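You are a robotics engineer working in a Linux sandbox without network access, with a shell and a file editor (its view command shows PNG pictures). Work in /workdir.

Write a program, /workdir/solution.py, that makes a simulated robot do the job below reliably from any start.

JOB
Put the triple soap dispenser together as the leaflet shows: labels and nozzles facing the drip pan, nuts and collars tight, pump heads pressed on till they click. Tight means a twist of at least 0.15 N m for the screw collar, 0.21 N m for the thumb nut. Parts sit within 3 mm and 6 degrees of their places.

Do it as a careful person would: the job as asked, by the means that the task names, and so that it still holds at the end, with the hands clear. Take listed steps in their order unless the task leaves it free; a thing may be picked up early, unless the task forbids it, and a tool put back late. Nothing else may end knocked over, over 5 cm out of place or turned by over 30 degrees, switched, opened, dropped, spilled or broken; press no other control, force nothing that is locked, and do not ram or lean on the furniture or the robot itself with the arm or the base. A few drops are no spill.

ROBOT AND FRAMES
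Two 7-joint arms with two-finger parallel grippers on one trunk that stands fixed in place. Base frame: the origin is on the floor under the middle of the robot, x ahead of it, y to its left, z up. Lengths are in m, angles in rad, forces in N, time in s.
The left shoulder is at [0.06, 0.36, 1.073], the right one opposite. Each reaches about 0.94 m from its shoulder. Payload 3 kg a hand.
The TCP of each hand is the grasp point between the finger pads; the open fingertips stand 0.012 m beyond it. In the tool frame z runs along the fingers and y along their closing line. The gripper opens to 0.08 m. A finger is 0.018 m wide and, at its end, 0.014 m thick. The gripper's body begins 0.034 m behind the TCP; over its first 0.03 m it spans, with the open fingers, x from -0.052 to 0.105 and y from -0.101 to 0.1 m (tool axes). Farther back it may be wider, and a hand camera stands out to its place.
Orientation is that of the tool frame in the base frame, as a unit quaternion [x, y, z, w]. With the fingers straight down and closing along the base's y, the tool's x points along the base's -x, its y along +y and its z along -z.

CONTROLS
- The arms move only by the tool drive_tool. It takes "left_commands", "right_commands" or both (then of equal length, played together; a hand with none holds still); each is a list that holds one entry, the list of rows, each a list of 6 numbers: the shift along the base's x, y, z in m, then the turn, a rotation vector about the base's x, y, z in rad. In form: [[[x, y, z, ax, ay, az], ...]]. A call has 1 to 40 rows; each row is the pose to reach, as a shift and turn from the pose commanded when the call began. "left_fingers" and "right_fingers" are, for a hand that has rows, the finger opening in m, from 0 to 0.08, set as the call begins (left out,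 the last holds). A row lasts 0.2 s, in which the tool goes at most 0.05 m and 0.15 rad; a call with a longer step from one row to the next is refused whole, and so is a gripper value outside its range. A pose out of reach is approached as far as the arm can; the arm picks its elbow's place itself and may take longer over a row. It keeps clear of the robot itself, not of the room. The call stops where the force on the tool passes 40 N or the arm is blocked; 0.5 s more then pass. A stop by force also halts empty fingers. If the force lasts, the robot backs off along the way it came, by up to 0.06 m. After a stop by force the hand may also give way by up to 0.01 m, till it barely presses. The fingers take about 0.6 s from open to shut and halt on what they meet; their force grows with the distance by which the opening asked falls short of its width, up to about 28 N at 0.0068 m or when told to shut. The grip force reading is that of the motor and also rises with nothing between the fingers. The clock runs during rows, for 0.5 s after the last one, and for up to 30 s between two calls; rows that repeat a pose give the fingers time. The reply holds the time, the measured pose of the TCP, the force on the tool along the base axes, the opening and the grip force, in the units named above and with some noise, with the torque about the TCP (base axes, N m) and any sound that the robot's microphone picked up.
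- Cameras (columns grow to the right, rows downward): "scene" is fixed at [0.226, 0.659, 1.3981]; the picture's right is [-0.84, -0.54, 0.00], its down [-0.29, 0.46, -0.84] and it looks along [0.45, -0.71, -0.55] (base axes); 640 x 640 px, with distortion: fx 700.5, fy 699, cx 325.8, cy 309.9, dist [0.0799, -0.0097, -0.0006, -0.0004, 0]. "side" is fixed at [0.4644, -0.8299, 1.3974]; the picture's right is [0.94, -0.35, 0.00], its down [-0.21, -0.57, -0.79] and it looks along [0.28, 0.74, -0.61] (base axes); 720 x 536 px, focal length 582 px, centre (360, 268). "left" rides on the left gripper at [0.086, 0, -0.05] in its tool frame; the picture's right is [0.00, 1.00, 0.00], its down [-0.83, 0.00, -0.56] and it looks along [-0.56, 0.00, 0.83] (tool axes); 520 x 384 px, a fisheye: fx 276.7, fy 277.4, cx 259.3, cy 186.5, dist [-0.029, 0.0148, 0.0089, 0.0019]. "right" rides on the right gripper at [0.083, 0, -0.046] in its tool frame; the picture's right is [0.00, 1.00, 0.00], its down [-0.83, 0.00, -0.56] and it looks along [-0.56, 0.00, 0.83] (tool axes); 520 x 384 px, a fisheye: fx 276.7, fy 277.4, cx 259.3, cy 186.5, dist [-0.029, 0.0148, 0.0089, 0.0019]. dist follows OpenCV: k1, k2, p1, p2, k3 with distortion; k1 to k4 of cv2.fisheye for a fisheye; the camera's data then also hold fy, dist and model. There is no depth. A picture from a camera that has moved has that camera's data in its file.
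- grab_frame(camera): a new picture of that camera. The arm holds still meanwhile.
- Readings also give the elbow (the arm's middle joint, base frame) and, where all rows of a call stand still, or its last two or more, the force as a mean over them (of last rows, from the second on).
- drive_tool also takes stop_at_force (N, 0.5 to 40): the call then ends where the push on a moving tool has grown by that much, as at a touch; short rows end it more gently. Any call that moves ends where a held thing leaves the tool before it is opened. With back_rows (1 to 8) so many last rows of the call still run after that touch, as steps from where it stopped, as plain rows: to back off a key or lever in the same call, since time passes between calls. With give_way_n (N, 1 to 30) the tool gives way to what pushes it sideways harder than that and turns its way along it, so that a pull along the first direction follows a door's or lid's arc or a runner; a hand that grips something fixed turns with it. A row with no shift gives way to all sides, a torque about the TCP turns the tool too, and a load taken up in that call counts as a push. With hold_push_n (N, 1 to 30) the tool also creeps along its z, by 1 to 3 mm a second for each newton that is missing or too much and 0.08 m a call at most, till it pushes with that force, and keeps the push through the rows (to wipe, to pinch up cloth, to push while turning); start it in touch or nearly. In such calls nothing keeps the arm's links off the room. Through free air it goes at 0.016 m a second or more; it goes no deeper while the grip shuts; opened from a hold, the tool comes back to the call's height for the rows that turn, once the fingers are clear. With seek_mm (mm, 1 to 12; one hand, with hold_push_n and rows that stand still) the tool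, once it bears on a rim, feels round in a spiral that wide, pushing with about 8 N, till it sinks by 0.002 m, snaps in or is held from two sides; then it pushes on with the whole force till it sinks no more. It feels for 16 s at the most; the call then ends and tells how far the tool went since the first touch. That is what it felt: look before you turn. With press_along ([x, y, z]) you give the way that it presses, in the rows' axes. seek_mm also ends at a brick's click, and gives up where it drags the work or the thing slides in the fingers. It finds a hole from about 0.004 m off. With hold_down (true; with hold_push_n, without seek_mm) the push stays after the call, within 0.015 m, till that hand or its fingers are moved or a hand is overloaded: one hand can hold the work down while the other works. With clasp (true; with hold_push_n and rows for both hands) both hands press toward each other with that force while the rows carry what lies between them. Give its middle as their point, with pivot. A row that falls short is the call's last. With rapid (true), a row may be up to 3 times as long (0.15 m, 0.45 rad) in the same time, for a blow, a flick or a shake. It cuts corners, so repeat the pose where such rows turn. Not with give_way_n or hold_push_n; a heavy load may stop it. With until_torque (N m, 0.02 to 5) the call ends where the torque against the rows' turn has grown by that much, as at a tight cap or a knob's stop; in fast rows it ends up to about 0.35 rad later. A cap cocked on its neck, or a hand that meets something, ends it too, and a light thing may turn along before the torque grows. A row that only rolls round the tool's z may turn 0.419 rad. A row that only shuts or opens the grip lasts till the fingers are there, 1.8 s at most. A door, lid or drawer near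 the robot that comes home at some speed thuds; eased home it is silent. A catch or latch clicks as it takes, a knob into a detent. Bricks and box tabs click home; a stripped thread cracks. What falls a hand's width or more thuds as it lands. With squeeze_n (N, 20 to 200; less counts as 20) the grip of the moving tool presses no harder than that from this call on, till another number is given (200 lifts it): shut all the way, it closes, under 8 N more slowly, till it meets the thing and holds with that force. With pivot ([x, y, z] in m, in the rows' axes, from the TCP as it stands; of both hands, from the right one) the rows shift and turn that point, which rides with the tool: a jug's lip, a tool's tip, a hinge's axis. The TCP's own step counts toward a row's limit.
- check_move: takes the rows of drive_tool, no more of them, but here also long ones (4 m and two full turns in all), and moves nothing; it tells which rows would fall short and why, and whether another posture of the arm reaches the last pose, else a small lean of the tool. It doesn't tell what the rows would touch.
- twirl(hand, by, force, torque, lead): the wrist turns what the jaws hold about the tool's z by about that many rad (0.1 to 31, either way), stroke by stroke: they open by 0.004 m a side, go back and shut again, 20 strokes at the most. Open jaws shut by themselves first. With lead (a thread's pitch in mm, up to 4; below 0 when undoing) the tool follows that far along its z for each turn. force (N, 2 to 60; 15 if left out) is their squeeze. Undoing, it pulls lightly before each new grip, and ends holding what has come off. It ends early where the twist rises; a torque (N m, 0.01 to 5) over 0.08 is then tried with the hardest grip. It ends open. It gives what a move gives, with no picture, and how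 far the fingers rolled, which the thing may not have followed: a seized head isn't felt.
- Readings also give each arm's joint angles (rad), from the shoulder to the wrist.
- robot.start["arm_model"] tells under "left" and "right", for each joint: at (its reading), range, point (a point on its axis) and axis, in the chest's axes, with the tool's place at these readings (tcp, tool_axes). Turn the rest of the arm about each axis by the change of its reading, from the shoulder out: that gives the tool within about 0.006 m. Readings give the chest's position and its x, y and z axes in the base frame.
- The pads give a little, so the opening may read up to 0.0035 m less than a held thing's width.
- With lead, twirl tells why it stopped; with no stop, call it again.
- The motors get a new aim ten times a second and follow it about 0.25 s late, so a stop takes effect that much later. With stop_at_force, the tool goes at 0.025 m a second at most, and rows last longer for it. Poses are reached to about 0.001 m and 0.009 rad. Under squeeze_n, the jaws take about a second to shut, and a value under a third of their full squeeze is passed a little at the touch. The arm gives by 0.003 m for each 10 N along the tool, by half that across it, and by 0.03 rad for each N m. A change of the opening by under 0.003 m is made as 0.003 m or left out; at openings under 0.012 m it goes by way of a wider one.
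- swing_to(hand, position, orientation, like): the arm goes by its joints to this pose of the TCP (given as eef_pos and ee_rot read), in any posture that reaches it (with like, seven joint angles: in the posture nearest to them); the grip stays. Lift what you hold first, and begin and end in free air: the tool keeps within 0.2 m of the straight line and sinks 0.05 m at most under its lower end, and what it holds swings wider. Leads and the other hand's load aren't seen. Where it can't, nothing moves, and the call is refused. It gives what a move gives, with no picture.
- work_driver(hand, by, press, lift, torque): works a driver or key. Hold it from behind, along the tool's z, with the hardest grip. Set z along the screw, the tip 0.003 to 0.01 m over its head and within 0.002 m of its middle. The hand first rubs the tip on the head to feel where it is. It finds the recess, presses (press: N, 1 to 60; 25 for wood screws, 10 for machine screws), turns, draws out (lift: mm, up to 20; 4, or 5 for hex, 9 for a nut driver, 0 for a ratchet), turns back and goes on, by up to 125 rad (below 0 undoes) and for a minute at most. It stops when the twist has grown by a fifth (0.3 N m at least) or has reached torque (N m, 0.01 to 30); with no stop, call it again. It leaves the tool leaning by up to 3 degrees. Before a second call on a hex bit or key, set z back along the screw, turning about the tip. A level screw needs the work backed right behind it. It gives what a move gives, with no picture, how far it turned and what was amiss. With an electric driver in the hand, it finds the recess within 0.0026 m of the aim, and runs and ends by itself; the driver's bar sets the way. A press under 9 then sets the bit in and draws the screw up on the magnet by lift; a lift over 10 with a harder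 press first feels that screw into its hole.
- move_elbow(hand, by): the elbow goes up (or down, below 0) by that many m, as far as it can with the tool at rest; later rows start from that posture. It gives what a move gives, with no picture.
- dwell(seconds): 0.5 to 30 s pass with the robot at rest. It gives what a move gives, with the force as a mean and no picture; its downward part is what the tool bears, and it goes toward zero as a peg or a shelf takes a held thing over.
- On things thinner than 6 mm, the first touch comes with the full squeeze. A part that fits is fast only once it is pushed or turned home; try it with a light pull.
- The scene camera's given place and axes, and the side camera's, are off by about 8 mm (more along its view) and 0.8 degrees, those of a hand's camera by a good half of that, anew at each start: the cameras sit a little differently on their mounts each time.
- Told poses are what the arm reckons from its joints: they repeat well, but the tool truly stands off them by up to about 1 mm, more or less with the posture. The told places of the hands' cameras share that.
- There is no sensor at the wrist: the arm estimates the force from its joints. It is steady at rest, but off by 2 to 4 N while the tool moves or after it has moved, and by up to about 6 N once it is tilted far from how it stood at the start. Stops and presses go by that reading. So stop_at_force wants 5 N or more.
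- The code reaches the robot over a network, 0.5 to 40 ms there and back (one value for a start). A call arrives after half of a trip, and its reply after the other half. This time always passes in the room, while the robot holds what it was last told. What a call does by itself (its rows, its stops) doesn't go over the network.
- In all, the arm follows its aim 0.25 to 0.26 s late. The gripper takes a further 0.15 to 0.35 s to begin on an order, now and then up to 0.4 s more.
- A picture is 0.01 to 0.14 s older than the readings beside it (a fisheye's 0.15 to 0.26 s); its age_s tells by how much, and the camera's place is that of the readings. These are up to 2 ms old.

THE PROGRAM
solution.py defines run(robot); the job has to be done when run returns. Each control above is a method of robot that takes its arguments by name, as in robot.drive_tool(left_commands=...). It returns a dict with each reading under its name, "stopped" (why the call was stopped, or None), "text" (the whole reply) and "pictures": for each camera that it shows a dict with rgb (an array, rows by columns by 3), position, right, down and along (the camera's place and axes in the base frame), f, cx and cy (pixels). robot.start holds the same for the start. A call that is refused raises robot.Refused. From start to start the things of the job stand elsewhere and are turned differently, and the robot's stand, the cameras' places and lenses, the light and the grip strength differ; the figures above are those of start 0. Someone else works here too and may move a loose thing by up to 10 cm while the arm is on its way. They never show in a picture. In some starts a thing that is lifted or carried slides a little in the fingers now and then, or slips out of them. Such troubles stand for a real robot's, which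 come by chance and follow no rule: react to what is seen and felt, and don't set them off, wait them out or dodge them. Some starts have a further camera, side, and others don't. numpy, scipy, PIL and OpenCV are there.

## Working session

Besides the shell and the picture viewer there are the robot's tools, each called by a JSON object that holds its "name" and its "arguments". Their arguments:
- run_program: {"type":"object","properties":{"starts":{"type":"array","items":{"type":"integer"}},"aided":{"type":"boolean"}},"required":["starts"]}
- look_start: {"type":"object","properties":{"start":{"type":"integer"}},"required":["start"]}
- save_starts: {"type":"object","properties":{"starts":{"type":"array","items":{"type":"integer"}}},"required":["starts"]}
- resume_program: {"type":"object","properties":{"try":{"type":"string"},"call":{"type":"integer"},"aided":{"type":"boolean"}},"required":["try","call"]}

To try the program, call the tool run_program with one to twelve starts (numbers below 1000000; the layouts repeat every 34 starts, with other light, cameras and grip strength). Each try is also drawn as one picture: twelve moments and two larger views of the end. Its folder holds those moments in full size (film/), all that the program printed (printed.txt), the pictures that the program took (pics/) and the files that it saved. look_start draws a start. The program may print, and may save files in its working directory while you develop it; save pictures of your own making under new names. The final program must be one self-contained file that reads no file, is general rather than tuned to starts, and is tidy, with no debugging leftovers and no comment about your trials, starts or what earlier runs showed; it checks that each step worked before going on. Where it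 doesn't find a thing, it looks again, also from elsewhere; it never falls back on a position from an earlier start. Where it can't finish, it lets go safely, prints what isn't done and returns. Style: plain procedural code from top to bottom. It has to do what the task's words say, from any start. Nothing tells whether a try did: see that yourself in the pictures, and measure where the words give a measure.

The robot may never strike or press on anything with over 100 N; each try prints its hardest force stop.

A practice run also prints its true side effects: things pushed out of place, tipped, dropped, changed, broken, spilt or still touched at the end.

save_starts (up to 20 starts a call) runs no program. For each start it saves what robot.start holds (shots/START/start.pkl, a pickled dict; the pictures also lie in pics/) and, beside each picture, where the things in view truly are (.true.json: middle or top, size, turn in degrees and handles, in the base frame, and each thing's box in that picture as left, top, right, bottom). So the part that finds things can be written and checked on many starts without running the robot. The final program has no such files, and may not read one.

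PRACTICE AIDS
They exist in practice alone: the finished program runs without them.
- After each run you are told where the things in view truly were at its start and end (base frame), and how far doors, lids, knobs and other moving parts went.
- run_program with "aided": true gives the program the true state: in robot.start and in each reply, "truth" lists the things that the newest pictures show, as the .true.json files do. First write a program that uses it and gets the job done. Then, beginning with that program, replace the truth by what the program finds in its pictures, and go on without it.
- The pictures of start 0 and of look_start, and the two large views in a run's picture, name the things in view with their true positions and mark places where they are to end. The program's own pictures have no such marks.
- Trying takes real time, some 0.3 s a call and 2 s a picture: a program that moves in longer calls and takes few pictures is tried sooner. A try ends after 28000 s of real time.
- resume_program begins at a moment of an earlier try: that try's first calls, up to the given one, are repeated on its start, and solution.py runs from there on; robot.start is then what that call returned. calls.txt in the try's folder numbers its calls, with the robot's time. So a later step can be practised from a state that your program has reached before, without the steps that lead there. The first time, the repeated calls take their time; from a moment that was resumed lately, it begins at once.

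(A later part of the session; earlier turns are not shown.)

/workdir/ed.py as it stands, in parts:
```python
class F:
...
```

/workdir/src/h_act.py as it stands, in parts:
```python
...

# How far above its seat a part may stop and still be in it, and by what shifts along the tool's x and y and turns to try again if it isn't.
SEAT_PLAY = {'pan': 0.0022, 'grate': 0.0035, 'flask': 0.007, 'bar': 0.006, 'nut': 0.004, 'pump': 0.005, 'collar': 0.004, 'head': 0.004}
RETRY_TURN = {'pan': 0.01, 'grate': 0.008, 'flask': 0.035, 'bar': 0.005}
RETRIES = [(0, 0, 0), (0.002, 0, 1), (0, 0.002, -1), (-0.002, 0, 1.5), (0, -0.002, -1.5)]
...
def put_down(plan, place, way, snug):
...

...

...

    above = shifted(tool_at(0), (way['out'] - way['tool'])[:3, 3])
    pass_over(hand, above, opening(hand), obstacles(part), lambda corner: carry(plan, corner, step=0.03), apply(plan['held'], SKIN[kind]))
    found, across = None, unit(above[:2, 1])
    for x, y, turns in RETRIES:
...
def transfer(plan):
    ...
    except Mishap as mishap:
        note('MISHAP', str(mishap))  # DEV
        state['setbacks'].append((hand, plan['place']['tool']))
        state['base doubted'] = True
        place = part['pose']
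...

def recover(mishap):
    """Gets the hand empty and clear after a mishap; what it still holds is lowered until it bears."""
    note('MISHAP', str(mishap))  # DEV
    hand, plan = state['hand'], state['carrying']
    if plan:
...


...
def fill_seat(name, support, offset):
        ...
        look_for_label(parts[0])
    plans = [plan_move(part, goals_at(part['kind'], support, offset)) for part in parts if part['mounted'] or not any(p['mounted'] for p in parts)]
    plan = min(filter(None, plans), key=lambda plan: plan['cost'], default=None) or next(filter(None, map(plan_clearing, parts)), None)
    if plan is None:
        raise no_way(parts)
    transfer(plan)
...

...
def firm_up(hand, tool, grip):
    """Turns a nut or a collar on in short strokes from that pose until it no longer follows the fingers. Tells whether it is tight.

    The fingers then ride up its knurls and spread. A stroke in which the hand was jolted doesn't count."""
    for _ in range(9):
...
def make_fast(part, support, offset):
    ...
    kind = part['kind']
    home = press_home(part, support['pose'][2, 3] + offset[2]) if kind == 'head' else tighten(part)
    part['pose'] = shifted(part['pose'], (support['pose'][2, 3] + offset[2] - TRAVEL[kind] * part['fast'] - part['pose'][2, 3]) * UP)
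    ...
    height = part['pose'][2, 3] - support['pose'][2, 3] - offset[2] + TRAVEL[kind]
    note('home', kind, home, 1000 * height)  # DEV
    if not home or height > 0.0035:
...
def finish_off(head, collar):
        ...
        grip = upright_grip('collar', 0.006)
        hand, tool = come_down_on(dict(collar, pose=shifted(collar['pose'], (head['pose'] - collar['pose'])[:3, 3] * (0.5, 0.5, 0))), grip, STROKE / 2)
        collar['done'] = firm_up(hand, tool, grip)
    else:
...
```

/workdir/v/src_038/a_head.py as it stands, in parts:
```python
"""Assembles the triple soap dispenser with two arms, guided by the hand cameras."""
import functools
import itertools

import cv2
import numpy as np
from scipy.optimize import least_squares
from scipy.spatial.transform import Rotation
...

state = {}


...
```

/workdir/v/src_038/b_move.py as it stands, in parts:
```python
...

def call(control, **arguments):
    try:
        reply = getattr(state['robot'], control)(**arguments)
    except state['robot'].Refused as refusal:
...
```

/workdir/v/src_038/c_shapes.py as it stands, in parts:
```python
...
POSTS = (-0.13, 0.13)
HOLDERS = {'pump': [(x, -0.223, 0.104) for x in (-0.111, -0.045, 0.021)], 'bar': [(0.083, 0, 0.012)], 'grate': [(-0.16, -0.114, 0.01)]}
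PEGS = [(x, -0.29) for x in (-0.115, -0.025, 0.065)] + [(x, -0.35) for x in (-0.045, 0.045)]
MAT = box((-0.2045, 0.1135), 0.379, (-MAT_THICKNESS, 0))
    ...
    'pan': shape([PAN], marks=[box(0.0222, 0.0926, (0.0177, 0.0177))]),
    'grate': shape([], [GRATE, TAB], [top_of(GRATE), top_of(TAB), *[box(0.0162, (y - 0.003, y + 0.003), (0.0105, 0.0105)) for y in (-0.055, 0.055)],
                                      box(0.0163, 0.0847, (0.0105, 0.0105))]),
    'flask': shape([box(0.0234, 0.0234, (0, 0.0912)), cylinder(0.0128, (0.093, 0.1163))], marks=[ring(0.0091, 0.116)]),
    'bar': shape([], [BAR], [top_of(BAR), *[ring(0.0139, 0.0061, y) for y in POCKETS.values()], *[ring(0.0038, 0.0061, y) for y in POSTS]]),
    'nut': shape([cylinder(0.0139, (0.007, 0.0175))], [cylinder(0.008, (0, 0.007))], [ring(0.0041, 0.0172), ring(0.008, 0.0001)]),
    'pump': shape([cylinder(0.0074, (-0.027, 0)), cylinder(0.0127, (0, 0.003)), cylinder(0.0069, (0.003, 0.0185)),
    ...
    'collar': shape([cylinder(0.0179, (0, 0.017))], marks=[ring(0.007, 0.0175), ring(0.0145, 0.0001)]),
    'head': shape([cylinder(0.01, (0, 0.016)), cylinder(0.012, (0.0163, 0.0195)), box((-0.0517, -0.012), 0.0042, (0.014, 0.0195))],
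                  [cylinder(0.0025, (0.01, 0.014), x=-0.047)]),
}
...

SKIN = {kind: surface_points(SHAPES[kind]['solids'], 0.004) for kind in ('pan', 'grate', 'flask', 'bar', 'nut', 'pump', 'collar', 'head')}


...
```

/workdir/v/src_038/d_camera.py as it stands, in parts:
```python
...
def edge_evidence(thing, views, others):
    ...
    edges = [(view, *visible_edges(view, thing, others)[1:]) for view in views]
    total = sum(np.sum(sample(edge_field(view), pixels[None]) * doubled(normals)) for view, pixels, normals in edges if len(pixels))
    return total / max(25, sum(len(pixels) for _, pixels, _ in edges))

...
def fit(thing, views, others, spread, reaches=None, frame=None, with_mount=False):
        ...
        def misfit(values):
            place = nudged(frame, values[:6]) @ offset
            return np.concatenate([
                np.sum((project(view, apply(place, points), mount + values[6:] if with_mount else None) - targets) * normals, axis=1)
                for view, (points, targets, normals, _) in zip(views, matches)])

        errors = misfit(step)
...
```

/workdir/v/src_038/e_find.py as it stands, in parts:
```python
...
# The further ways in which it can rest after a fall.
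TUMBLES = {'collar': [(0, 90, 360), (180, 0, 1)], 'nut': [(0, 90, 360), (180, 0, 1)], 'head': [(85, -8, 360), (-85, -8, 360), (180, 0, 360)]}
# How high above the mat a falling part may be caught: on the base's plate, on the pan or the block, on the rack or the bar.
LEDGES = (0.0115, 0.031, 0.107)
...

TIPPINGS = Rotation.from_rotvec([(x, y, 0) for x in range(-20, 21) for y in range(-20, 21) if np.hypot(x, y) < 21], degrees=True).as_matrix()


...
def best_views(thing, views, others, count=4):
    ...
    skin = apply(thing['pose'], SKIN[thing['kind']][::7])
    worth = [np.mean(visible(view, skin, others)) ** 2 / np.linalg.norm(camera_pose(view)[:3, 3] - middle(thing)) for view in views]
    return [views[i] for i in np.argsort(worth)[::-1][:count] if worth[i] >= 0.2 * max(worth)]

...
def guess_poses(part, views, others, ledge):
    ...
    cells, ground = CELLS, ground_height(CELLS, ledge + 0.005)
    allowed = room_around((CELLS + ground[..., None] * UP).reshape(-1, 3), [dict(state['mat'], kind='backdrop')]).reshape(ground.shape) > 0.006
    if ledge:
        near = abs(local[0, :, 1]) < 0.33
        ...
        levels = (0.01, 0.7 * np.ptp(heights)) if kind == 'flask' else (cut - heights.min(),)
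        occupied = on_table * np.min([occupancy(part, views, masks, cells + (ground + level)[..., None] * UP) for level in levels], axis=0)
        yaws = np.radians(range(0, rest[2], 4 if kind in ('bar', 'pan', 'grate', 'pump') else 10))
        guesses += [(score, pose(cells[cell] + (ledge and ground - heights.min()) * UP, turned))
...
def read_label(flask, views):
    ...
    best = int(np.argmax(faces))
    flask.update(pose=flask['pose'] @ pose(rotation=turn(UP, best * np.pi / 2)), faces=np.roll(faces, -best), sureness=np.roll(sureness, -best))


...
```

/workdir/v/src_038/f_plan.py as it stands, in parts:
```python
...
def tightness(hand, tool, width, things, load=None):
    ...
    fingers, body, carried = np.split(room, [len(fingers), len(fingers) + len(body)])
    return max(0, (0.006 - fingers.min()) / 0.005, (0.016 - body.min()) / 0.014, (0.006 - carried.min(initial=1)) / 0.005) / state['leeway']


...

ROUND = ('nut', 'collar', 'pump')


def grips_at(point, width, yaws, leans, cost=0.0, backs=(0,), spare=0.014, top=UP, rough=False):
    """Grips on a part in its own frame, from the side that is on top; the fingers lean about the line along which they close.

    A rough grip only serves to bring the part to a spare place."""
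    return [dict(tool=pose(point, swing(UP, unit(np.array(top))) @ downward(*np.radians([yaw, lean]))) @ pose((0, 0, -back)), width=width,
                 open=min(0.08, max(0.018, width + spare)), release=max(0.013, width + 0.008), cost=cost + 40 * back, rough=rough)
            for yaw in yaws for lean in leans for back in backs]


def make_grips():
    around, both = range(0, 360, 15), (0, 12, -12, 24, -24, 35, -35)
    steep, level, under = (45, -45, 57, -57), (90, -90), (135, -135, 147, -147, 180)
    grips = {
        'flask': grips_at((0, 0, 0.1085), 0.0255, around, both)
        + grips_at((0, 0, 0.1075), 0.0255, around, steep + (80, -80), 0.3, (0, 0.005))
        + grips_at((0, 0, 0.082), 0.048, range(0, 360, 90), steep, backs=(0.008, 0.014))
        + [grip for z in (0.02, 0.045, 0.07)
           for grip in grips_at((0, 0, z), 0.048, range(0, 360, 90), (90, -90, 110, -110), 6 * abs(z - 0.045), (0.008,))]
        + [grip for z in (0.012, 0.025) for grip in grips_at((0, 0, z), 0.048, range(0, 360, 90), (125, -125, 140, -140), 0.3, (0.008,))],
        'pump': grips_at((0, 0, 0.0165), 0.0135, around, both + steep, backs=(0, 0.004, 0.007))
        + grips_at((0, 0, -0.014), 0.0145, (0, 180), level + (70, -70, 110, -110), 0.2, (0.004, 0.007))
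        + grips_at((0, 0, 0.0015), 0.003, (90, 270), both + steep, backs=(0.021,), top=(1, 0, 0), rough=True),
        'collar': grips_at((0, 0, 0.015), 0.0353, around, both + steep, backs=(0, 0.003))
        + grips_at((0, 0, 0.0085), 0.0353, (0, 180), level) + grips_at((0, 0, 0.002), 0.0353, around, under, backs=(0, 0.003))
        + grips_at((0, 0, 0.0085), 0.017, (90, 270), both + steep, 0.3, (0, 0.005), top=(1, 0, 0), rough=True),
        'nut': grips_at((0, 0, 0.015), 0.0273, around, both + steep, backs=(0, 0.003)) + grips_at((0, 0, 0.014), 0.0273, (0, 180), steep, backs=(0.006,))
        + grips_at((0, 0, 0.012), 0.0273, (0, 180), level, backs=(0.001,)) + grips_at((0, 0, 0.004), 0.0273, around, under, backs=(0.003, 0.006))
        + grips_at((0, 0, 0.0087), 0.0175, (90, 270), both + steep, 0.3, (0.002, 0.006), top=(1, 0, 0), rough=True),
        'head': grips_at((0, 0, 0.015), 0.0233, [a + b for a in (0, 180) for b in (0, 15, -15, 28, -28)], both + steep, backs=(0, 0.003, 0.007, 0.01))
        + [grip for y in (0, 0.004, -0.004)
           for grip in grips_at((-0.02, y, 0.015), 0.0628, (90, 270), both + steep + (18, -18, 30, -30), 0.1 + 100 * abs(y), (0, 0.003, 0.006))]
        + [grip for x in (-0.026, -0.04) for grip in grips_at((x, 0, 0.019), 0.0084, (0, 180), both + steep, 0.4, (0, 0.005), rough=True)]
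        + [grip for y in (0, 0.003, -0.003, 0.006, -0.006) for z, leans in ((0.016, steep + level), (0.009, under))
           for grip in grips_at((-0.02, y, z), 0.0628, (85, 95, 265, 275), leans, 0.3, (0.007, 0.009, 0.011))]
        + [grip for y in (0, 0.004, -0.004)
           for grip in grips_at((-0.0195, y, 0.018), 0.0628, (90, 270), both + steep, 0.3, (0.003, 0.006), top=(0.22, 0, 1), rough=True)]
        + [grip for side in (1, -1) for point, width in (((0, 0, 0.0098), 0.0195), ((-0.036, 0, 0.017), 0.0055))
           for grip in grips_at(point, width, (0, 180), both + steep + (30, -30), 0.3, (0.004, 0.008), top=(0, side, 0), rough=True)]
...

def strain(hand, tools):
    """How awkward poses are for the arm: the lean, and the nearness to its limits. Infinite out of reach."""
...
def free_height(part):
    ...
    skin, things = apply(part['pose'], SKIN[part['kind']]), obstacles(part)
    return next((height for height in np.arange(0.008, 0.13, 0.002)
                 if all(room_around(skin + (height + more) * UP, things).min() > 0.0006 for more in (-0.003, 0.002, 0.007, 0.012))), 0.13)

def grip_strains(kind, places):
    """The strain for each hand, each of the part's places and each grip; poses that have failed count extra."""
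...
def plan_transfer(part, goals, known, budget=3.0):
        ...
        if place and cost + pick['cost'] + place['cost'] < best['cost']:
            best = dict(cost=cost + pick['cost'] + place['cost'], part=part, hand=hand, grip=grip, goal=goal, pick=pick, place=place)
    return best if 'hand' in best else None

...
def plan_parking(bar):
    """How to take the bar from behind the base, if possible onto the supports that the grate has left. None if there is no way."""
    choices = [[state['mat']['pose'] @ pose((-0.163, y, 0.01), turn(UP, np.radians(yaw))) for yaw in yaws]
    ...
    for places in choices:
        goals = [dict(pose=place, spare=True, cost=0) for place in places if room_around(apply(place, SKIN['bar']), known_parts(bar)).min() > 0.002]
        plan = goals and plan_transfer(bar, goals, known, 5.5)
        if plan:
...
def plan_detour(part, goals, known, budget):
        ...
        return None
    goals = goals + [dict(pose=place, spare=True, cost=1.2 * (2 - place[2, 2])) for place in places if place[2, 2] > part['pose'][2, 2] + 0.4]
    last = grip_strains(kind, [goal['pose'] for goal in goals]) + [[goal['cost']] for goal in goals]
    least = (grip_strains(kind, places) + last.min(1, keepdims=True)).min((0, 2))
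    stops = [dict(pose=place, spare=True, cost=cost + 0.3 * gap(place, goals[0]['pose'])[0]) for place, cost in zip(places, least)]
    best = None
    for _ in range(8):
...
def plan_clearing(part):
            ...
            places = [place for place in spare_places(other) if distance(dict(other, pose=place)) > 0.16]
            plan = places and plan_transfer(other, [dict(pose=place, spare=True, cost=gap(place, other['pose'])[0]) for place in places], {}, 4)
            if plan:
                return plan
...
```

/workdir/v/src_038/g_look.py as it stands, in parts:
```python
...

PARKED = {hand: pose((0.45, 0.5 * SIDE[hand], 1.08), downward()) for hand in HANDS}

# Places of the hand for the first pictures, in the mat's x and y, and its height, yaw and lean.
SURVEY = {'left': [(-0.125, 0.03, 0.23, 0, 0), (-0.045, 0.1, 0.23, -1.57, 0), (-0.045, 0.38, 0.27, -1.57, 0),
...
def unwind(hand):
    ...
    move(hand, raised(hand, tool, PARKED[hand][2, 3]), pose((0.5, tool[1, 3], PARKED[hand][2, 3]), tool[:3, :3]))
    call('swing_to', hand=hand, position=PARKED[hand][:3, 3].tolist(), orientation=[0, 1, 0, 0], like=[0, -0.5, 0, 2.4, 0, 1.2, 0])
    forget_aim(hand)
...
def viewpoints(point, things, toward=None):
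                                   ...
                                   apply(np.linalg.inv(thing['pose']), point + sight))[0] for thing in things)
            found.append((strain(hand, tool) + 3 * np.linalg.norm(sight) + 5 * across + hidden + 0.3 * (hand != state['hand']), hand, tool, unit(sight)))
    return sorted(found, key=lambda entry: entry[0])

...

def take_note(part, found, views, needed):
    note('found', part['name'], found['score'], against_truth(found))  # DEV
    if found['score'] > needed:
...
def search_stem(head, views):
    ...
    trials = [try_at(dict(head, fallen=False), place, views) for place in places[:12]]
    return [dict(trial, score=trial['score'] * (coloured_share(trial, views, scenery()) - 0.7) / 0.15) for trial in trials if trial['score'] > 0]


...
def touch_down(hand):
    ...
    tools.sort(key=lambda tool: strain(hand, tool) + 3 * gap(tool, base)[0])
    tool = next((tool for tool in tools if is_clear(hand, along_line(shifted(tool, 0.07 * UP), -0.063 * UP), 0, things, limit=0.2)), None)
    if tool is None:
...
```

```bash
cd /workdir; python - <<'EOF'
from off import *
pickle.dump((GRIPS,SHAPES,SKIN,TIPPINGS,HOLDERS,TUMBLES,SEAT_PLAY),open('v/before.pkl','wb'))
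EOF
python t10.py 17 30 > v/plan_before.txt
cat > e.py <<'EOF'
from ed import F
with F('a') as f:
    f.rep('''"""Assembles the triple soap dispenser with two arms, guided by the hand cameras."""
''', '''"""Assembles the triple soap dispenser with two arms, guided by the hand cameras.

Each thing is a set of boxes and cylinders, whose pose is found by fitting its edges to the pictures. The same shapes
serve to choose grips and ways that keep clear of everything else. Every step is checked by sight or by touch; a part
that has moved, slipped or not gone in is looked for and taken again.
"""
''')
    f.rep("state = {}\n", "# What is known of the robot and the things; start_afresh lists it.\nstate = {}\n")
with F('b') as f:
    f.rep("def call(control, **arguments):\n", 'def call(control, **arguments):\n    """Calls one of the robot\'s controls and keeps its readings."""\n')
with F('c') as f:
    f.rep("""HOLDERS = {'pump': [(x, -0.223, 0.104) for x in (-0.111, -0.045, 0.021)], 'bar': [(0.083, 0, 0.012)], 'grate': [(-0.16, -0.114, 0.01)]}
""", """# The holes of the rack and the supports on the mat, in the mat's frame: there these parts are looked for first.
HOLDERS = {'pump': [(x, -0.223, 0.104) for x in (-0.111, -0.045, 0.021)],
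           'bar': [(0.083, 0, 0.012)], 'grate': [(-0.16, -0.114, 0.01)]}
""")
    f.cut("    'grate': shape([], [GRATE, TAB]", "    'flask': shape(", """    'grate': shape([], [GRATE, TAB], [top_of(GRATE), top_of(TAB),
                                      *[box(0.0162, (y - 0.003, y + 0.003), (0.0105, 0.0105)) for y in (-0.055, 0.055)],
                                      box(0.0163, 0.0847, (0.0105, 0.0105))]),
""")
    f.rep("for y in POCKETS.values()], *[ring(0.0038", "for y in POCKETS.values()],\n                             *[ring(0.0038")
    f.rep("""cylinder(0.012, (0.0163, 0.0195)), box((-0.0517, -0.012), 0.0042, (0.014, 0.0195))],
                  [cylinder(0.0025""", """cylinder(0.012, (0.0163, 0.0195)),
                   box((-0.0517, -0.012), 0.0042, (0.014, 0.0195))], [cylinder(0.0025""")
    f.rep("SKIN = {kind: surface_points(SHAPES[kind]['solids'], 0.004) for kind in", "SKIN = {kind: surface_points(SHAPES[kind]['solids'], 0.004)\n        for kind in")
with F('d') as f:
    f.rep("doubled(normals)) for view, pixels, normals in edges if len(pixels))", "doubled(normals))\n                for view, pixels, normals in edges if len(pixels))")
    f.rep("""            place = nudged(frame, values[:6]) @ offset
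            return np.concatenate([
                np.sum((project(view, apply(place, points), mount + values[6:] if with_mount else None) - targets) * normals, axis=1)
                for view, (points, targets, normals, _) in zip(views, matches)])
""", """            place, tried_mount = nudged(frame, values[:6]) @ offset, mount + values[6:] if with_mount else None
            return np.concatenate([np.sum((project(view, apply(place, points), tried_mount) - targets) * normals, axis=1)
                                   for view, (points, targets, normals, _) in zip(views, matches)])
""")
with F('e') as f:
    f.rep("(180, 0, 1)], 'head': [(85", "(180, 0, 1)],\n           'head': [(85")
    f.rep("if np.hypot(x, y) < 21], degrees=True)", "if np.hypot(x, y) < 21],\n                                degrees=True)")
    f.rep("- middle(thing)) for view in views]", "- middle(thing))\n             for view in views]")
    f.rep("""    allowed = room_around((CELLS + ground[..., None] * UP).reshape(-1, 3), [dict(state['mat'], kind='backdrop')]).reshape(ground.shape) > 0.006
""", """    room = room_around((CELLS + ground[..., None] * UP).reshape(-1, 3), [dict(state['mat'], kind='backdrop')])
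    allowed = room.reshape(ground.shape) > 0.006
""")
    f.rep("""        occupied = on_table * np.min([occupancy(part, views, masks, cells + (ground + level)[..., None] * UP) for level in levels], axis=0)
""", """        layers = [occupancy(part, views, masks, cells + (ground + level)[..., None] * UP) for level in levels]
        occupied = on_table * np.min(layers, axis=0)
""")
    f.rep("best * np.pi / 2)), faces=np.roll", "best * np.pi / 2)),\n                 faces=np.roll")
with F('f') as f:
    f.rep("""    return max(0, (0.006 - fingers.min()) / 0.005, (0.016 - body.min()) / 0.014, (0.006 - carried.min(initial=1)) / 0.005) / state['leeway']
""", """    lacks = (0.006 - fingers.min()) / 0.005, (0.016 - body.min()) / 0.014, (0.006 - carried.min(initial=1)) / 0.005
    return max(0, *lacks) / state['leeway']
""")
    f.cut("ROUND = (", "def strain(hand, tools):", '''ROUND = ('nut', 'collar', 'pump')
# Yaws and leans of the fingers on a part, in degrees.
AROUND, ALONG_Y, ALONG_X, SQUARE = range(0, 360, 15), (0, 180), (90, 270), range(0, 360, 90)
MILD, STEEP, LEVEL, UNDER = (0, 12, -12, 24, -24, 35, -35), (45, -45, 57, -57), (90, -90), (135, -135, 147, -147, 180)


def grips_at(point, width, yaws, leans, cost=0.0, backs=(0,), spare=0.014, top=UP, rough=False):
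    """Grips on a part in its own frame, from the side that is on top; the fingers lean about the line along which they close.

    A rough grip only serves to bring the part to a spare place."""
    return [dict(tool=pose(point, swing(UP, unit(np.array(top))) @ downward(*np.radians([yaw, lean]))) @ pose((0, 0, -back)),
                 width=width, open=min(0.08, max(0.018, width + spare)), release=max(0.013, width + 0.008),
                 cost=cost + 40 * back, rough=rough)
            for yaw in yaws for lean in leans for back in backs]


def flask_grips():
    """By the neck, by the shoulder, and by the body of one that lies."""
    grips = grips_at((0, 0, 0.1085), 0.0255, AROUND, MILD)
    grips += grips_at((0, 0, 0.1075), 0.0255, AROUND, STEEP + (80, -80), 0.3, (0, 0.005))
    grips += grips_at((0, 0, 0.082), 0.048, SQUARE, STEEP, backs=(0.008, 0.014))
    for z in (0.02, 0.045, 0.07):
        grips += grips_at((0, 0, z), 0.048, SQUARE, (90, -90, 110, -110), 6 * abs(z - 0.045), (0.008,))
    for z in (0.012, 0.025):
        grips += grips_at((0, 0, z), 0.048, SQUARE, (125, -125, 140, -140), 0.3, (0.008,))
    return grips


def pump_grips():
    """By the body above or below the flange, and by the flange of one that lies."""
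    return (grips_at((0, 0, 0.0165), 0.0135, AROUND, MILD + STEEP, backs=(0, 0.004, 0.007))
            + grips_at((0, 0, -0.014), 0.0145, ALONG_Y, LEVEL + (70, -70, 110, -110), 0.2, (0.004, 0.007))
            + grips_at((0, 0, 0.0015), 0.003, ALONG_X, MILD + STEEP, backs=(0.021,), top=(1, 0, 0), rough=True))


def collar_grips():
    """By the rim, whichever way up it lies, and by its two faces."""
    return (grips_at((0, 0, 0.015), 0.0353, AROUND, MILD + STEEP, backs=(0, 0.003))
            + grips_at((0, 0, 0.0085), 0.0353, ALONG_Y, LEVEL)
            + grips_at((0, 0, 0.002), 0.0353, AROUND, UNDER, backs=(0, 0.003))
            + grips_at((0, 0, 0.0085), 0.017, ALONG_X, MILD + STEEP, 0.3, (0, 0.005), top=(1, 0, 0), rough=True))


def nut_grips():
    """By the rim, whichever way up it lies, and by its two faces."""
    return (grips_at((0, 0, 0.015), 0.0273, AROUND, MILD + STEEP, backs=(0, 0.003))
            + grips_at((0, 0, 0.014), 0.0273, ALONG_Y, STEEP, backs=(0.006,))
            + grips_at((0, 0, 0.012), 0.0273, ALONG_Y, LEVEL, backs=(0.001,))
            + grips_at((0, 0, 0.004), 0.0273, AROUND, UNDER, backs=(0.003, 0.006))
            + grips_at((0, 0, 0.0087), 0.0175, ALONG_X, MILD + STEEP, 0.3, (0.002, 0.006), top=(1, 0, 0), rough=True))


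def head_grips():
    """By the cap, from end to end and by the nozzle; then for one that lies nose down, on its side or upside down."""
    yaws = [side + turned for side in ALONG_Y for turned in (0, 15, -15, 28, -28)]
    leans = MILD + STEEP
    grips = grips_at((0, 0, 0.015), 0.0233, yaws, leans, backs=(0, 0.003, 0.007, 0.01))
    for y in (0, 0.004, -0.004):
        grips += grips_at((-0.02, y, 0.015), 0.0628, ALONG_X, leans + (18, -18, 30, -30), 0.1 + 100 * abs(y), (0, 0.003, 0.006))
    for x in (-0.026, -0.04):
        grips += grips_at((x, 0, 0.019), 0.0084, ALONG_Y, leans, 0.4, (0, 0.005), rough=True)
    for y, (z, far_leans) in itertools.product((0, 0.003, -0.003, 0.006, -0.006), ((0.016, STEEP + LEVEL), (0.009, UNDER))):
        grips += grips_at((-0.02, y, z), 0.0628, (85, 95, 265, 275), far_leans, 0.3, (0.007, 0.009, 0.011))
    for y in (0, 0.004, -0.004):
        grips += grips_at((-0.0195, y, 0.018), 0.0628, ALONG_X, leans, 0.3, (0.003, 0.006), top=(0.22, 0, 1), rough=True)
    for side, (point, width) in itertools.product((1, -1), (((0, 0, 0.0098), 0.0195), ((-0.036, 0, 0.017), 0.0055))):
        grips += grips_at(point, width, ALONG_Y, leans + (30, -30), 0.3, (0.004, 0.008), top=(0, side, 0), rough=True)
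    for point, width, yaws in (((0, 0, 0.005), 0.02, AROUND), ((-0.036, 0, 0.015), 0.0084, ALONG_Y)):
        grips += grips_at(point, width, yaws, MILD + (30, -30), 0.3, (0.006, 0.01), top=(0, 0.001, -1), rough=True)
    return grips


def pan_grips():
    """By one of the long walls."""
    return [grip for x, y in itertools.product((-0.0235, 0.0235), (0, 0.025, -0.025))
            for grip in grips_at((x, y, 0.019), 0.0023, ALONG_X, MILD[:5], 8 * abs(y), spare=0.02)]


def bar_grips():
    """Across its width, and through two holes or through a hole and around an end."""
    grips, leans = [], (0, 6, -6, 12, -12, 18, -18, -23, -26, -30)
    for y in (0, 0.035, -0.035):
        grips += grips_at((0, y, 0.006), 0.0438, ALONG_X, MILD, 3 * abs(y), (0, 0.007))
    for (y, width, cost), side in itertools.product(((0.035, 0.0406, 0.3), (0.1147, 0.06, 1.5)), (1, -1)):
        grips += grips_at((0, side * y, 0.008), width, ALONG_Y, leans, cost, spare=0.0154, rough=True)
    return grips


def make_grips():
    """The grips for each kind of part in which the hand has room; small parts also get ones that open less."""
    grips = {'flask': flask_grips(), 'pump': pump_grips(), 'collar': collar_grips(), 'nut': nut_grips(), 'head': head_grips(),
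             'grate': grips_at((0, 0, 0.028), 0.0052, ALONG_X, MILD), 'pan': pan_grips(), 'bar': bar_grips()}
    for kind in ('collar', 'nut', 'head'):
        grips[kind] += [dict(grip, open=grip['width'] + 0.006, release=grip['width'] + 0.006, cost=grip['cost'] + 0.4)
                        for grip in grips[kind]]
    palm = HAND_SKIN[HAND_SKIN[:, 2] > -0.05]
    for kind in ('flask', 'pump', 'collar', 'nut', 'head', 'grate'):
        skins = (apply(grip['tool'], np.vstack([finger_skin(grip['release']), palm])) for grip in grips[kind])
        grips[kind] = [grip for grip, skin in zip(grips[kind], skins) if distance_to(SHAPES[kind]['solids'], skin).min() > 0.001]
    return grips


GRIPS = make_grips()


''')
    f.cut("    return next((height for height in np.arange(0.008, 0.13, 0.002)", "def grip_strains", """    for height in np.arange(0.008, 0.13, 0.002):
        if all(room_around(skin + (height + more) * UP, things).min() > 0.0006 for more in (-0.003, 0.002, 0.007, 0.012)):
            return height
    return 0.13


""")
    f.rep("hand=hand, grip=grip, goal=goal, pick=pick, place=place)", "hand=hand, grip=grip, goal=goal,\n                        pick=pick, place=place)")
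    f.rep("How to take the bar from behind the base, if possible onto the supports that the grate has left. None if there is no way.", "How to take the bar from behind the base, if possible onto the supports that the grate has left, or None.")
    f.rep("cost=0) for place in places if room_around(", "cost=0) for place in places\n                 if room_around(")
    f.rep("""    goals = goals + [dict(pose=place, spare=True, cost=1.2 * (2 - place[2, 2])) for place in places if place[2, 2] > part['pose'][2, 2] + 0.4]
""", """    more_upright = [place for place in places if place[2, 2] > part['pose'][2, 2] + 0.4]
    goals = goals + [dict(pose=place, spare=True, cost=1.2 * (2 - place[2, 2])) for place in more_upright]
""")
    f.rep("goals[0]['pose'])[0]) for place, cost in zip(places, least)]", "goals[0]['pose'])[0])\n             for place, cost in zip(places, least)]")
    f.rep("""            plan = places and plan_transfer(other, [dict(pose=place, spare=True, cost=gap(place, other['pose'])[0]) for place in places], {}, 4)
""", """            goals = [dict(pose=place, spare=True, cost=gap(place, other['pose'])[0]) for place in places]
            plan = goals and plan_transfer(other, goals, {}, 4)
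""")
with F('g') as f:
    f.rep("PARKED = {hand: pose((0.45, 0.5 * SIDE[hand], 1.08), downward()) for hand in HANDS}\n", "PARKED = {hand: pose((0.45, 0.5 * SIDE[hand], 1.08), downward()) for hand in HANDS}\nUSUAL_JOINTS = [0, -0.5, 0, 2.4, 0, 1.2, 0]\n")
    f.rep("like=[0, -0.5, 0, 2.4, 0, 1.2, 0])", "like=USUAL_JOINTS)")
    f.rep("""            found.append((strain(hand, tool) + 3 * np.linalg.norm(sight) + 5 * across + hidden + 0.3 * (hand != state['hand']), hand, tool, unit(sight)))
""", """            cost = strain(hand, tool) + 3 * np.linalg.norm(sight) + 5 * across + hidden + 0.3 * (hand != state['hand'])
            found.append((cost, hand, tool, unit(sight)))
""")
    f.rep("- 0.7) / 0.15) for trial in trials if", "- 0.7) / 0.15)\n            for trial in trials if")
    f.rep("""    tool = next((tool for tool in tools if is_clear(hand, along_line(shifted(tool, 0.07 * UP), -0.063 * UP), 0, things, limit=0.2)), None)
""", """    tool = next((tool for tool in tools
                 if is_clear(hand, along_line(shifted(tool, 0.07 * UP), -0.063 * UP), 0, things, limit=0.2)), None)
""")
    f.rep("def take_note(part, found, views, needed):\n", 'def adopt(part, found, views, needed):\n    """Takes the pose that was found for a part if it scores what is needed."""\n')
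    f.s = f.s.replace('take_note(', 'adopt(')
with F('h') as f:
    f.cut("# How far above its seat a part may stop", "RETRY_TURN =", """# How far above its seat a part may stop and still be in it.
SEAT_PLAY = {'pan': 0.0022, 'grate': 0.0035, 'flask': 0.007, 'bar': 0.006,
             'nut': 0.004, 'pump': 0.005, 'collar': 0.004, 'head': 0.004}
# The shifts along the tool's x and y and the turns by which a part is offered to its seat, one after the other.
""")
    f.rep("""    pass_over(hand, above, opening(hand), obstacles(part), lambda corner: carry(plan, corner, step=0.03), apply(plan['held'], SKIN[kind]))
""", """    load = apply(plan['held'], SKIN[kind])
    pass_over(hand, above, opening(hand), obstacles(part), lambda corner: carry(plan, corner, step=0.03), load)
""")
    f.cut("    plans = [plan_move(part, goals_at(", "    if plan is None:\n        raise no_way(parts)", """    choices = [part for part in parts if part['mounted']] or parts
    plans = list(filter(None, (plan_move(part, goals_at(part['kind'], support, offset)) for part in choices)))
    plan = min(plans, key=lambda plan: plan['cost']) if plans else next(filter(None, map(plan_clearing, parts)), None)
""")
    f.rep('''Turns a nut or a collar on in short strokes from that pose until it no longer follows the fingers. Tells whether it is tight.

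    The fingers then ride up its knurls and spread. A stroke in which the hand was jolted doesn't count.''', '''Turns a nut or a collar on in short strokes from that pose. Tells whether it is tight.

    A tight one no longer follows the fingers, which ride up its knurls and spread. A stroke with a jolt doesn't count.''')
    f.cut("    home = press_home(part, support['pose'][2, 3]", "    note('home'", """    seat = support['pose'][2, 3] + offset[2]
    home = press_home(part, seat) if kind == 'head' else tighten(part)
    part['pose'] = shifted(part['pose'], (seat - TRAVEL[kind] * part['fast'] - part['pose'][2, 3]) * UP)
    confirm(part, check_base(part), 0.002)
    height = part['pose'][2, 3] - support['pose'][2, 3] - offset[2] + TRAVEL[kind]
""")
    f.rep("""        hand, tool = come_down_on(dict(collar, pose=shifted(collar['pose'], (head['pose'] - collar['pose'])[:3, 3] * (0.5, 0.5, 0))), grip, STROKE / 2)
""", """        centred = shifted(collar['pose'], (head['pose'] - collar['pose'])[:3, 3] * (0.5, 0.5, 0))
        hand, tool = come_down_on(dict(collar, pose=centred), grip, STROKE / 2)
""")
    f.rep("""def recover(mishap):
    \"\"\"Gets the hand empty and clear after a mishap; what it still holds is lowered until it bears.\"\"\"
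    note('MISHAP', str(mishap))  # DEV
""", """def recover():
    \"\"\"Gets the hand empty and clear after a mishap; what it still holds is lowered until it bears.\"\"\"
""")
    f.rep("            recover(mishap)\n", "            note('MISHAP', str(mishap))  # DEV\n            recover()\n")
with F('z_main'[0]) as f: print(f.f)
EOF
PYTHONPATH=. python e.py
```

```text
/workdir/src/z_main.py
```

```bash
cd /workdir && cat src/z_main.py && cat mk.sh && wc -l src/*
```

```text
# ---------------------------------------------------------------- the job

def get_ready():
    move('right', PARKED['right'], fingers=0.08)
    for hand in HANDS:
        get_bearings(hand)
    for hand in HANDS[::-1]:
        persist(touch_down, hand)
    state['base doubted'] = True


def assemble():
    base = state['base']
    pan = install('pan', base, (-0.062, 0, 0.012))
    install('grate', pan, (0, 0, 0.004))
    persist(bring_bar_forward)
    flasks = [install(name, base, (0, y, 0.012)) for name, y in reversed(POCKETS.items())]
    install('bar', base, (0, 0, 0.104))
    for y in POSTS:
        install('nut', base, (0, y, 0.1175))
    pumps = [install('pump', flask, (0, 0, 0.116)) for flask in reversed(flasks)]
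    collars = [install('collar', pump, (0, 0, -0.0065)) for pump in reversed(pumps)]
    heads = [install('head', pump, (0, 0, 0.024)) for pump in pumps]
    for collar in collars:
        collar['done'] = False
    for head, collar in zip(reversed(heads), collars):
        persist(finish_off, head, collar)


def stand_back():
    hand = state['hand']
    move(hand, raised(hand, tool_pose(hand), PARKED[hand][2, 3]), PARKED[hand])


def run(robot):
    names = [*POCKETS, 'bar', 'pan', *['collar'] * 3, *['pump'] * 3, 'grate', *['head'] * 3, *['nut'] * 2]
    parts = [dict(number=number, name=name, kind='flask' if name in POCKETS else name, side='left' if number < 8 else 'right',
                  pose=None, haunts=[], lost=True, missing=False, fallen=False, doubted=False, mounted=False, fast=False, done=False)
             for number, name in enumerate(names)]
    state.update({'robot': robot, 'readings': dict(robot.start), 'aim': {}, 'free moves': {}, 'hand': 'left', 'retreat': None, 'carrying': None,
                  'mount': {hand: np.zeros(6) for hand in HANDS}, 'bias': {hand: np.zeros(3) for hand in HANDS},
                  'mat colour': {}, 'mat': dict(kind='mat', pose=None), 'base': dict(kind='base', pose=None),
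                  'base doubted': False, 'tangled': False, 'leeway': 1.0, 'parts': parts, 'setbacks': [], 'random': np.random.default_rng(0)})
    for hand in HANDS:
        forget_aim(hand)
    try:
        get_ready()
        assemble()
    except Mishap as mishap:
        print('Stopped because %s. Not done: %s.' % (mishap, ', '.join(part['name'] for part in parts if not part['done'])))
    stand_back()
#!/bin/sh
cd /workdir
if [ "$1" = final ]; then cat src/[a-z]_*.py | grep -v '# DEV$' > solution.py
else cat src/[a-z]_*.py src/zz_dev.py $1 > solution.py; fi
python -c "import solution" && wc -l solution.py
    71 src/a_head.py
   106 src/b_move.py
   183 src/c_shapes.py
   209 src/d_camera.py
   324 src/e_find.py
   358 src/f_plan.py
   306 src/g_look.py
   492 src/h_act.py
    53 src/z_main.py
    53 src/zz_dev.py
  2155 total
```

```bash
cd /workdir && cat src/a_head.py src/b_move.py src/zz_dev.py
```

```text
"""Assembles the triple soap dispenser with two arms, guided by the hand cameras.

Each thing is a set of boxes and cylinders, whose pose is found by fitting its edges to the pictures. The same shapes
serve to choose grips and ways that keep clear of everything else. Every step is checked by sight or by touch; a part
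that has moved, slipped or not gone in is looked for and taken again.
"""
import functools
import itertools

import cv2
import numpy as np
from scipy.optimize import least_squares
from scipy.spatial.transform import Rotation

HANDS = ('left', 'right')
SHOULDER = {'left': np.array([0.06, 0.36, 1.073]), 'right': np.array([0.06, -0.36, 1.073])}
SIDE = {'left': 1, 'right': -1}
LONGEST_STRETCH = 0.714
UP = np.array([0.0, 0.0, 1.0])

# What is known of the robot and the things; start_afresh lists it.
state = {}


# ---------------------------------------------------------------- poses

def turn(axis, angle):
    return Rotation.from_rotvec(np.asarray(axis, float) * angle).as_matrix()


def pose(position=(0, 0, 0), rotation=None):
    matrix = np.eye(4)
    matrix[:3, 3] = position
    if rotation is not None:
        matrix[:3, :3] = rotation
    return matrix


def shifted(matrix, shift):
    return pose(shift) @ matrix


def nudged(matrix, step):
    """The pose after a shift and a turn, both given in its own axes."""
    return matrix @ pose(step[:3], Rotation.from_rotvec(step[3:]).as_matrix())


def apply(matrix, points):
    return points @ matrix[:3, :3].T + matrix[:3, 3]


def gap(a, b):
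    """Distance and angle between two poses."""
    cosine = (np.trace(a[:3, :3].T @ b[:3, :3]) - 1) / 2
    return np.linalg.norm(a[:3, 3] - b[:3, 3]), np.arccos(np.clip(cosine, -1, 1))


def unit(vectors):
    return vectors / (np.linalg.norm(vectors, axis=-1, keepdims=True) + 1e-12)


def swing(one, other):
    """The shortest turn that takes one direction to the other."""
    axis = np.cross(one, other)
    return turn(unit(axis), np.arctan2(np.linalg.norm(axis), one @ other))


def downward(yaw=0.0, lean=0.0):
    """Tool axes with the fingers down; at yaw 0 the camera is on the robot's side, and lean lowers it."""
    return turn(UP, yaw) @ turn((0, 1, 0), -lean) @ np.diag([-1.0, 1.0, -1.0])


# ---------------------------------------------------------------- arms

class Mishap(Exception):
    """A step did not go as planned."""


class Slip(Mishap):
    """The part has left the fingers."""


def call(control, **arguments):
    """Calls one of the robot's controls and keeps its readings."""
    try:
        reply = getattr(state['robot'], control)(**arguments)
    except state['robot'].Refused as refusal:
        raise Mishap(str(refusal)) from refusal
    state['readings'].update(reply)
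    return reply


def tool_pose(hand):
    readings = state['readings']
    return pose(readings[hand + '_eef_pos'], Rotation.from_quat(readings[hand + '_ee_rot']).as_matrix())


def opening(hand):
    return state['readings'][hand + '_width']


def wrist_point(hand, tools):
    """Where the forearm ends when the hand is at these poses."""
    along = tools[..., :3, 2]
    flange = tools[..., :3, 3] - 0.207 * along
    inward = SHOULDER[hand] - flange
    return flange + 0.088 * unit(inward - along * np.sum(inward * along, axis=-1, keepdims=True))


def wrist_roll(hand, tools):
    """The last joint's angle, about, counted from the middle of its range."""
    seen = np.einsum('...ij,...i->...j', tools[..., :3, :3], SHOULDER[hand] - tools[..., :3, 3])
    angle = np.arctan2(seen[..., 1], seen[..., 0]) + SIDE[hand] * np.pi / 4
    return (angle + np.pi) % (2 * np.pi) - np.pi


def stretch(hand, tools):
    return np.linalg.norm(wrist_point(hand, tools) - SHOULDER[hand], axis=-1)


def wrist_bend(hand, tools):
    """How far the hand stays from lining up with the forearm, where the wrist would flip, while it leans over to these poses."""
    reach = wrist_point(hand, tools) - SHOULDER[hand]
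    length = np.linalg.norm(reach, axis=-1, keepdims=True)
    slope = np.arccos(np.minimum(1, (length ** 2 + 0.0476) / (0.786 * length))) + 0.21 - np.arcsin(reach[..., 2:] / length)
    forearm, lean = unit(reach[..., :2]) * np.cos(slope), tools[..., :2, 2]
    along = np.sum(forearm * lean, axis=-1, keepdims=True) / (np.sum(lean ** 2, axis=-1, keepdims=True) + 1e-9)
    return np.linalg.norm(forearm - np.clip(along, 0, 1) * lean, axis=-1)


def in_reach(hand, tools):
    return (stretch(hand, tools) < LONGEST_STRETCH) & (abs(wrist_roll(hand, tools)) < 2.7)


def between(hand, start, end, step, angle_step=0.14):
    """Poses on the straight way from start to end; the wrist rolls the way its range allows."""
    tilt = Rotation.from_matrix(swing(start[:3, 2], end[:3, 2])).as_rotvec()
    rest = (turn(tilt, 1) @ start[:3, :3]).T @ end[:3, :3]
    roll = np.arctan2(rest[1, 0], rest[0, 0])
    roll += 2 * np.pi * round((wrist_roll(hand, start) - wrist_roll(hand, end) - roll) / (2 * np.pi))
    count = int(max(1, np.ceil(gap(start, end)[0] / step), np.ceil(np.hypot(roll, np.linalg.norm(tilt)) / angle_step)))
    return [pose(start[:3, 3] + part * (end[:3, 3] - start[:3, 3]),
                 turn(tilt, part) @ start[:3, :3] @ turn(UP, roll * part))
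            for part in np.arange(1, count + 1) / count]


def as_rows(start, poses):
    return [[*map(float, p[:3, 3] - start[:3, 3]),
             *map(float, Rotation.from_matrix(p[:3, :3] @ start[:3, :3].T).as_rotvec())] for p in poses]


def forget_aim(hand):
    """After a touch the commanded pose is unknown; it is learnt again from the next free moves."""
    state['aim'][hand] = tool_pose(hand)
    state['free moves'][hand] = 0


def move(hand, *targets, step=0.045, fingers=None, **options):
    """Drives the hand through the targets. Returns why it was stopped, or None."""
    poses = []
    for start, end in zip((state['aim'][hand], *targets), targets):
        poses += between(hand, start, end, step)
    if fingers is not None:
        options[hand + '_fingers'] = float(fingers)
    for first in range(0, len(poses), 20):
        chunk = poses[first:first + 20]
        reply = call('drive_tool', **{hand + '_commands': [as_rows(state['aim'][hand], chunk)]}, **options)
        state['aim'][hand] = chunk[-1]
        if reply['stopped']:
            forget_aim(hand)
            return reply['stopped']
    state['free moves'][hand] += 1
    miss = np.linalg.inv(targets[-1]) @ tool_pose(hand)
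    trust = 1.0 if gap(np.eye(4), miss)[0] > 0.002 else max(0.25, 1 / state['free moves'][hand])
    state['aim'][hand] = nudged(targets[-1], trust * np.r_[miss[:3, 3], Rotation.from_matrix(miss[:3, :3]).as_rotvec()])
    return None



# ---- DEV
import time as _time, pickle as _pickle, traceback as _tb
_RESUME = None
def _resumed(): assemble(); stand_back()
_NAME = {'pan': 'drip pan', 'grate': 'drip grate', 'bar': 'lock bar', 'nut': 'thumb nut', 'pump': 'dip tube pump', 'collar': 'screw collar', 'head': 'pump head'}
_MID = {'flask': (0, 0, .058), 'pump': (0, 0, -.035), 'bar': (0, 0, .003), 'pan': (0, 0, .009), 'grate': (0, 0, .014), 'collar': (0, 0, .0085), 'head': (-.02, 0, .01), 'nut': (0, 0, .0085)}
_D = {'n': 0, 'truth': [], 'views': []}
def _f(a):
    if isinstance(a, (float, np.floating)): return '%.4g' % a if abs(a) < .1 else '%.2f' % a
    if isinstance(a, np.ndarray) or isinstance(a, list) and a and isinstance(a[0], (float, int)):
        a = np.array(a, float).ravel(); return '[' + ' '.join(('%.4f' if abs(a).max() < .05 else '%.3f' if abs(a).max() <= 1.1 and len(a) != 3 else '%.1f' if abs(a).max() > 1.1 else '%.3f') % x for x in a) + ']'
    return str(a)
def note(*a):
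    line = '%d t%.0f ' % (_D['n'], state['readings']['t']) + ' '.join(map(_f, a))
    with open('log.txt', 'a') as f: f.write(line + '\n')
    if a[0] == 'MISHAP' and a[1] != _D.get('last'): print(line[:80]); _D['last'] = a[1]
def against_truth(p):
    T = [t for t in _D['truth'] if t['name'] == _NAME.get(p['name'], p['name'] + ' flask')]
    if not T: return ''
    c = apply(p['pose'], np.array(_MID[p['kind']])); t = min(T, key=lambda t: np.linalg.norm(c - t['centre']))
    yaw = (np.degrees(np.arctan2(p['pose'][1, 0], p['pose'][0, 0])) - t['yaw'] - 90 + 180) % 360 - 180
    return 'TRUTH(err %s tilt %.0f/%d%s)' % (_f(1000 * (c - t['centre']) + 1e-9).replace('000', ''), np.degrees(np.arccos(min(1, p['pose'][2, 2]))), t['tilt'], '' if p['kind'] in ROUND else ' dyaw %.0f' % yaw)
class _Spy:
    def __init__(s, r): s.r = r; s.start = r.start; s.Refused = r.Refused
    def __getattr__(s, k):
        def f(**kw):
            r = getattr(s.r, k)(**kw); _D['n'] += 1
            if r.get('truth'): _D['truth'] = r['truth']['things'] if isinstance(r['truth'], dict) else r['truth']
            if 'heard' in r.get('text', ''): note('HEARD', k, r['text'][r['text'].index('heard'):][:60].replace('\n', ' '))
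            if r.get('stopped') and 'changed by as much' not in r['stopped']: note('STOP', k, r['stopped'])
            return r
        return f
_look = look
def look(hand):
    v = _look(hand)
    _D['views'].append(dict(n=_D['n'], view={k: v[k] for k in v if k not in ('rgb', 'smooth', 'field')}, truth=_D['truth'], state=_pickle.dumps({k: state[k] for k in state if k not in ('robot', 'readings')})))
    return v
_run = run
def run(robot):
    t0 = _time.time()
    try:
        if _RESUME:
            r = robot.dwell(seconds=0.5); n = min(_RESUME, key=lambda n: abs(_RESUME[n][0] - r['t'])); _D['n'] = n + 1
            state.update(_pickle.loads(_RESUME[n][1]), robot=_Spy(robot), readings=dict(r)); _resumed()
        else: _run(_Spy(robot))
    except Exception: print(_tb.format_exc()[-900:]); note('CRASH', _tb.format_exc())
    _pickle.dump(_D['views'], open('views.pkl', 'wb'))
    print('seated', sum(p['done'] for p in state['parts']), 'calls', _D['n'], 'real %.0f' % (_time.time() - t0))
def twist_truth(tool):
    T = [t for t in _D['truth'] if np.linalg.norm(np.array(t['centre'][:2]) - tool[:2, 3]) < 0.025 and t['centre'][2] > 0.8 and 'bar' not in t['name']]
    return ' '.join('%s%.0f' % (t['name'].split()[-1][0], t['yaw']) for t in sorted(T, key=lambda t: t['name'].split()[-1]))
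```

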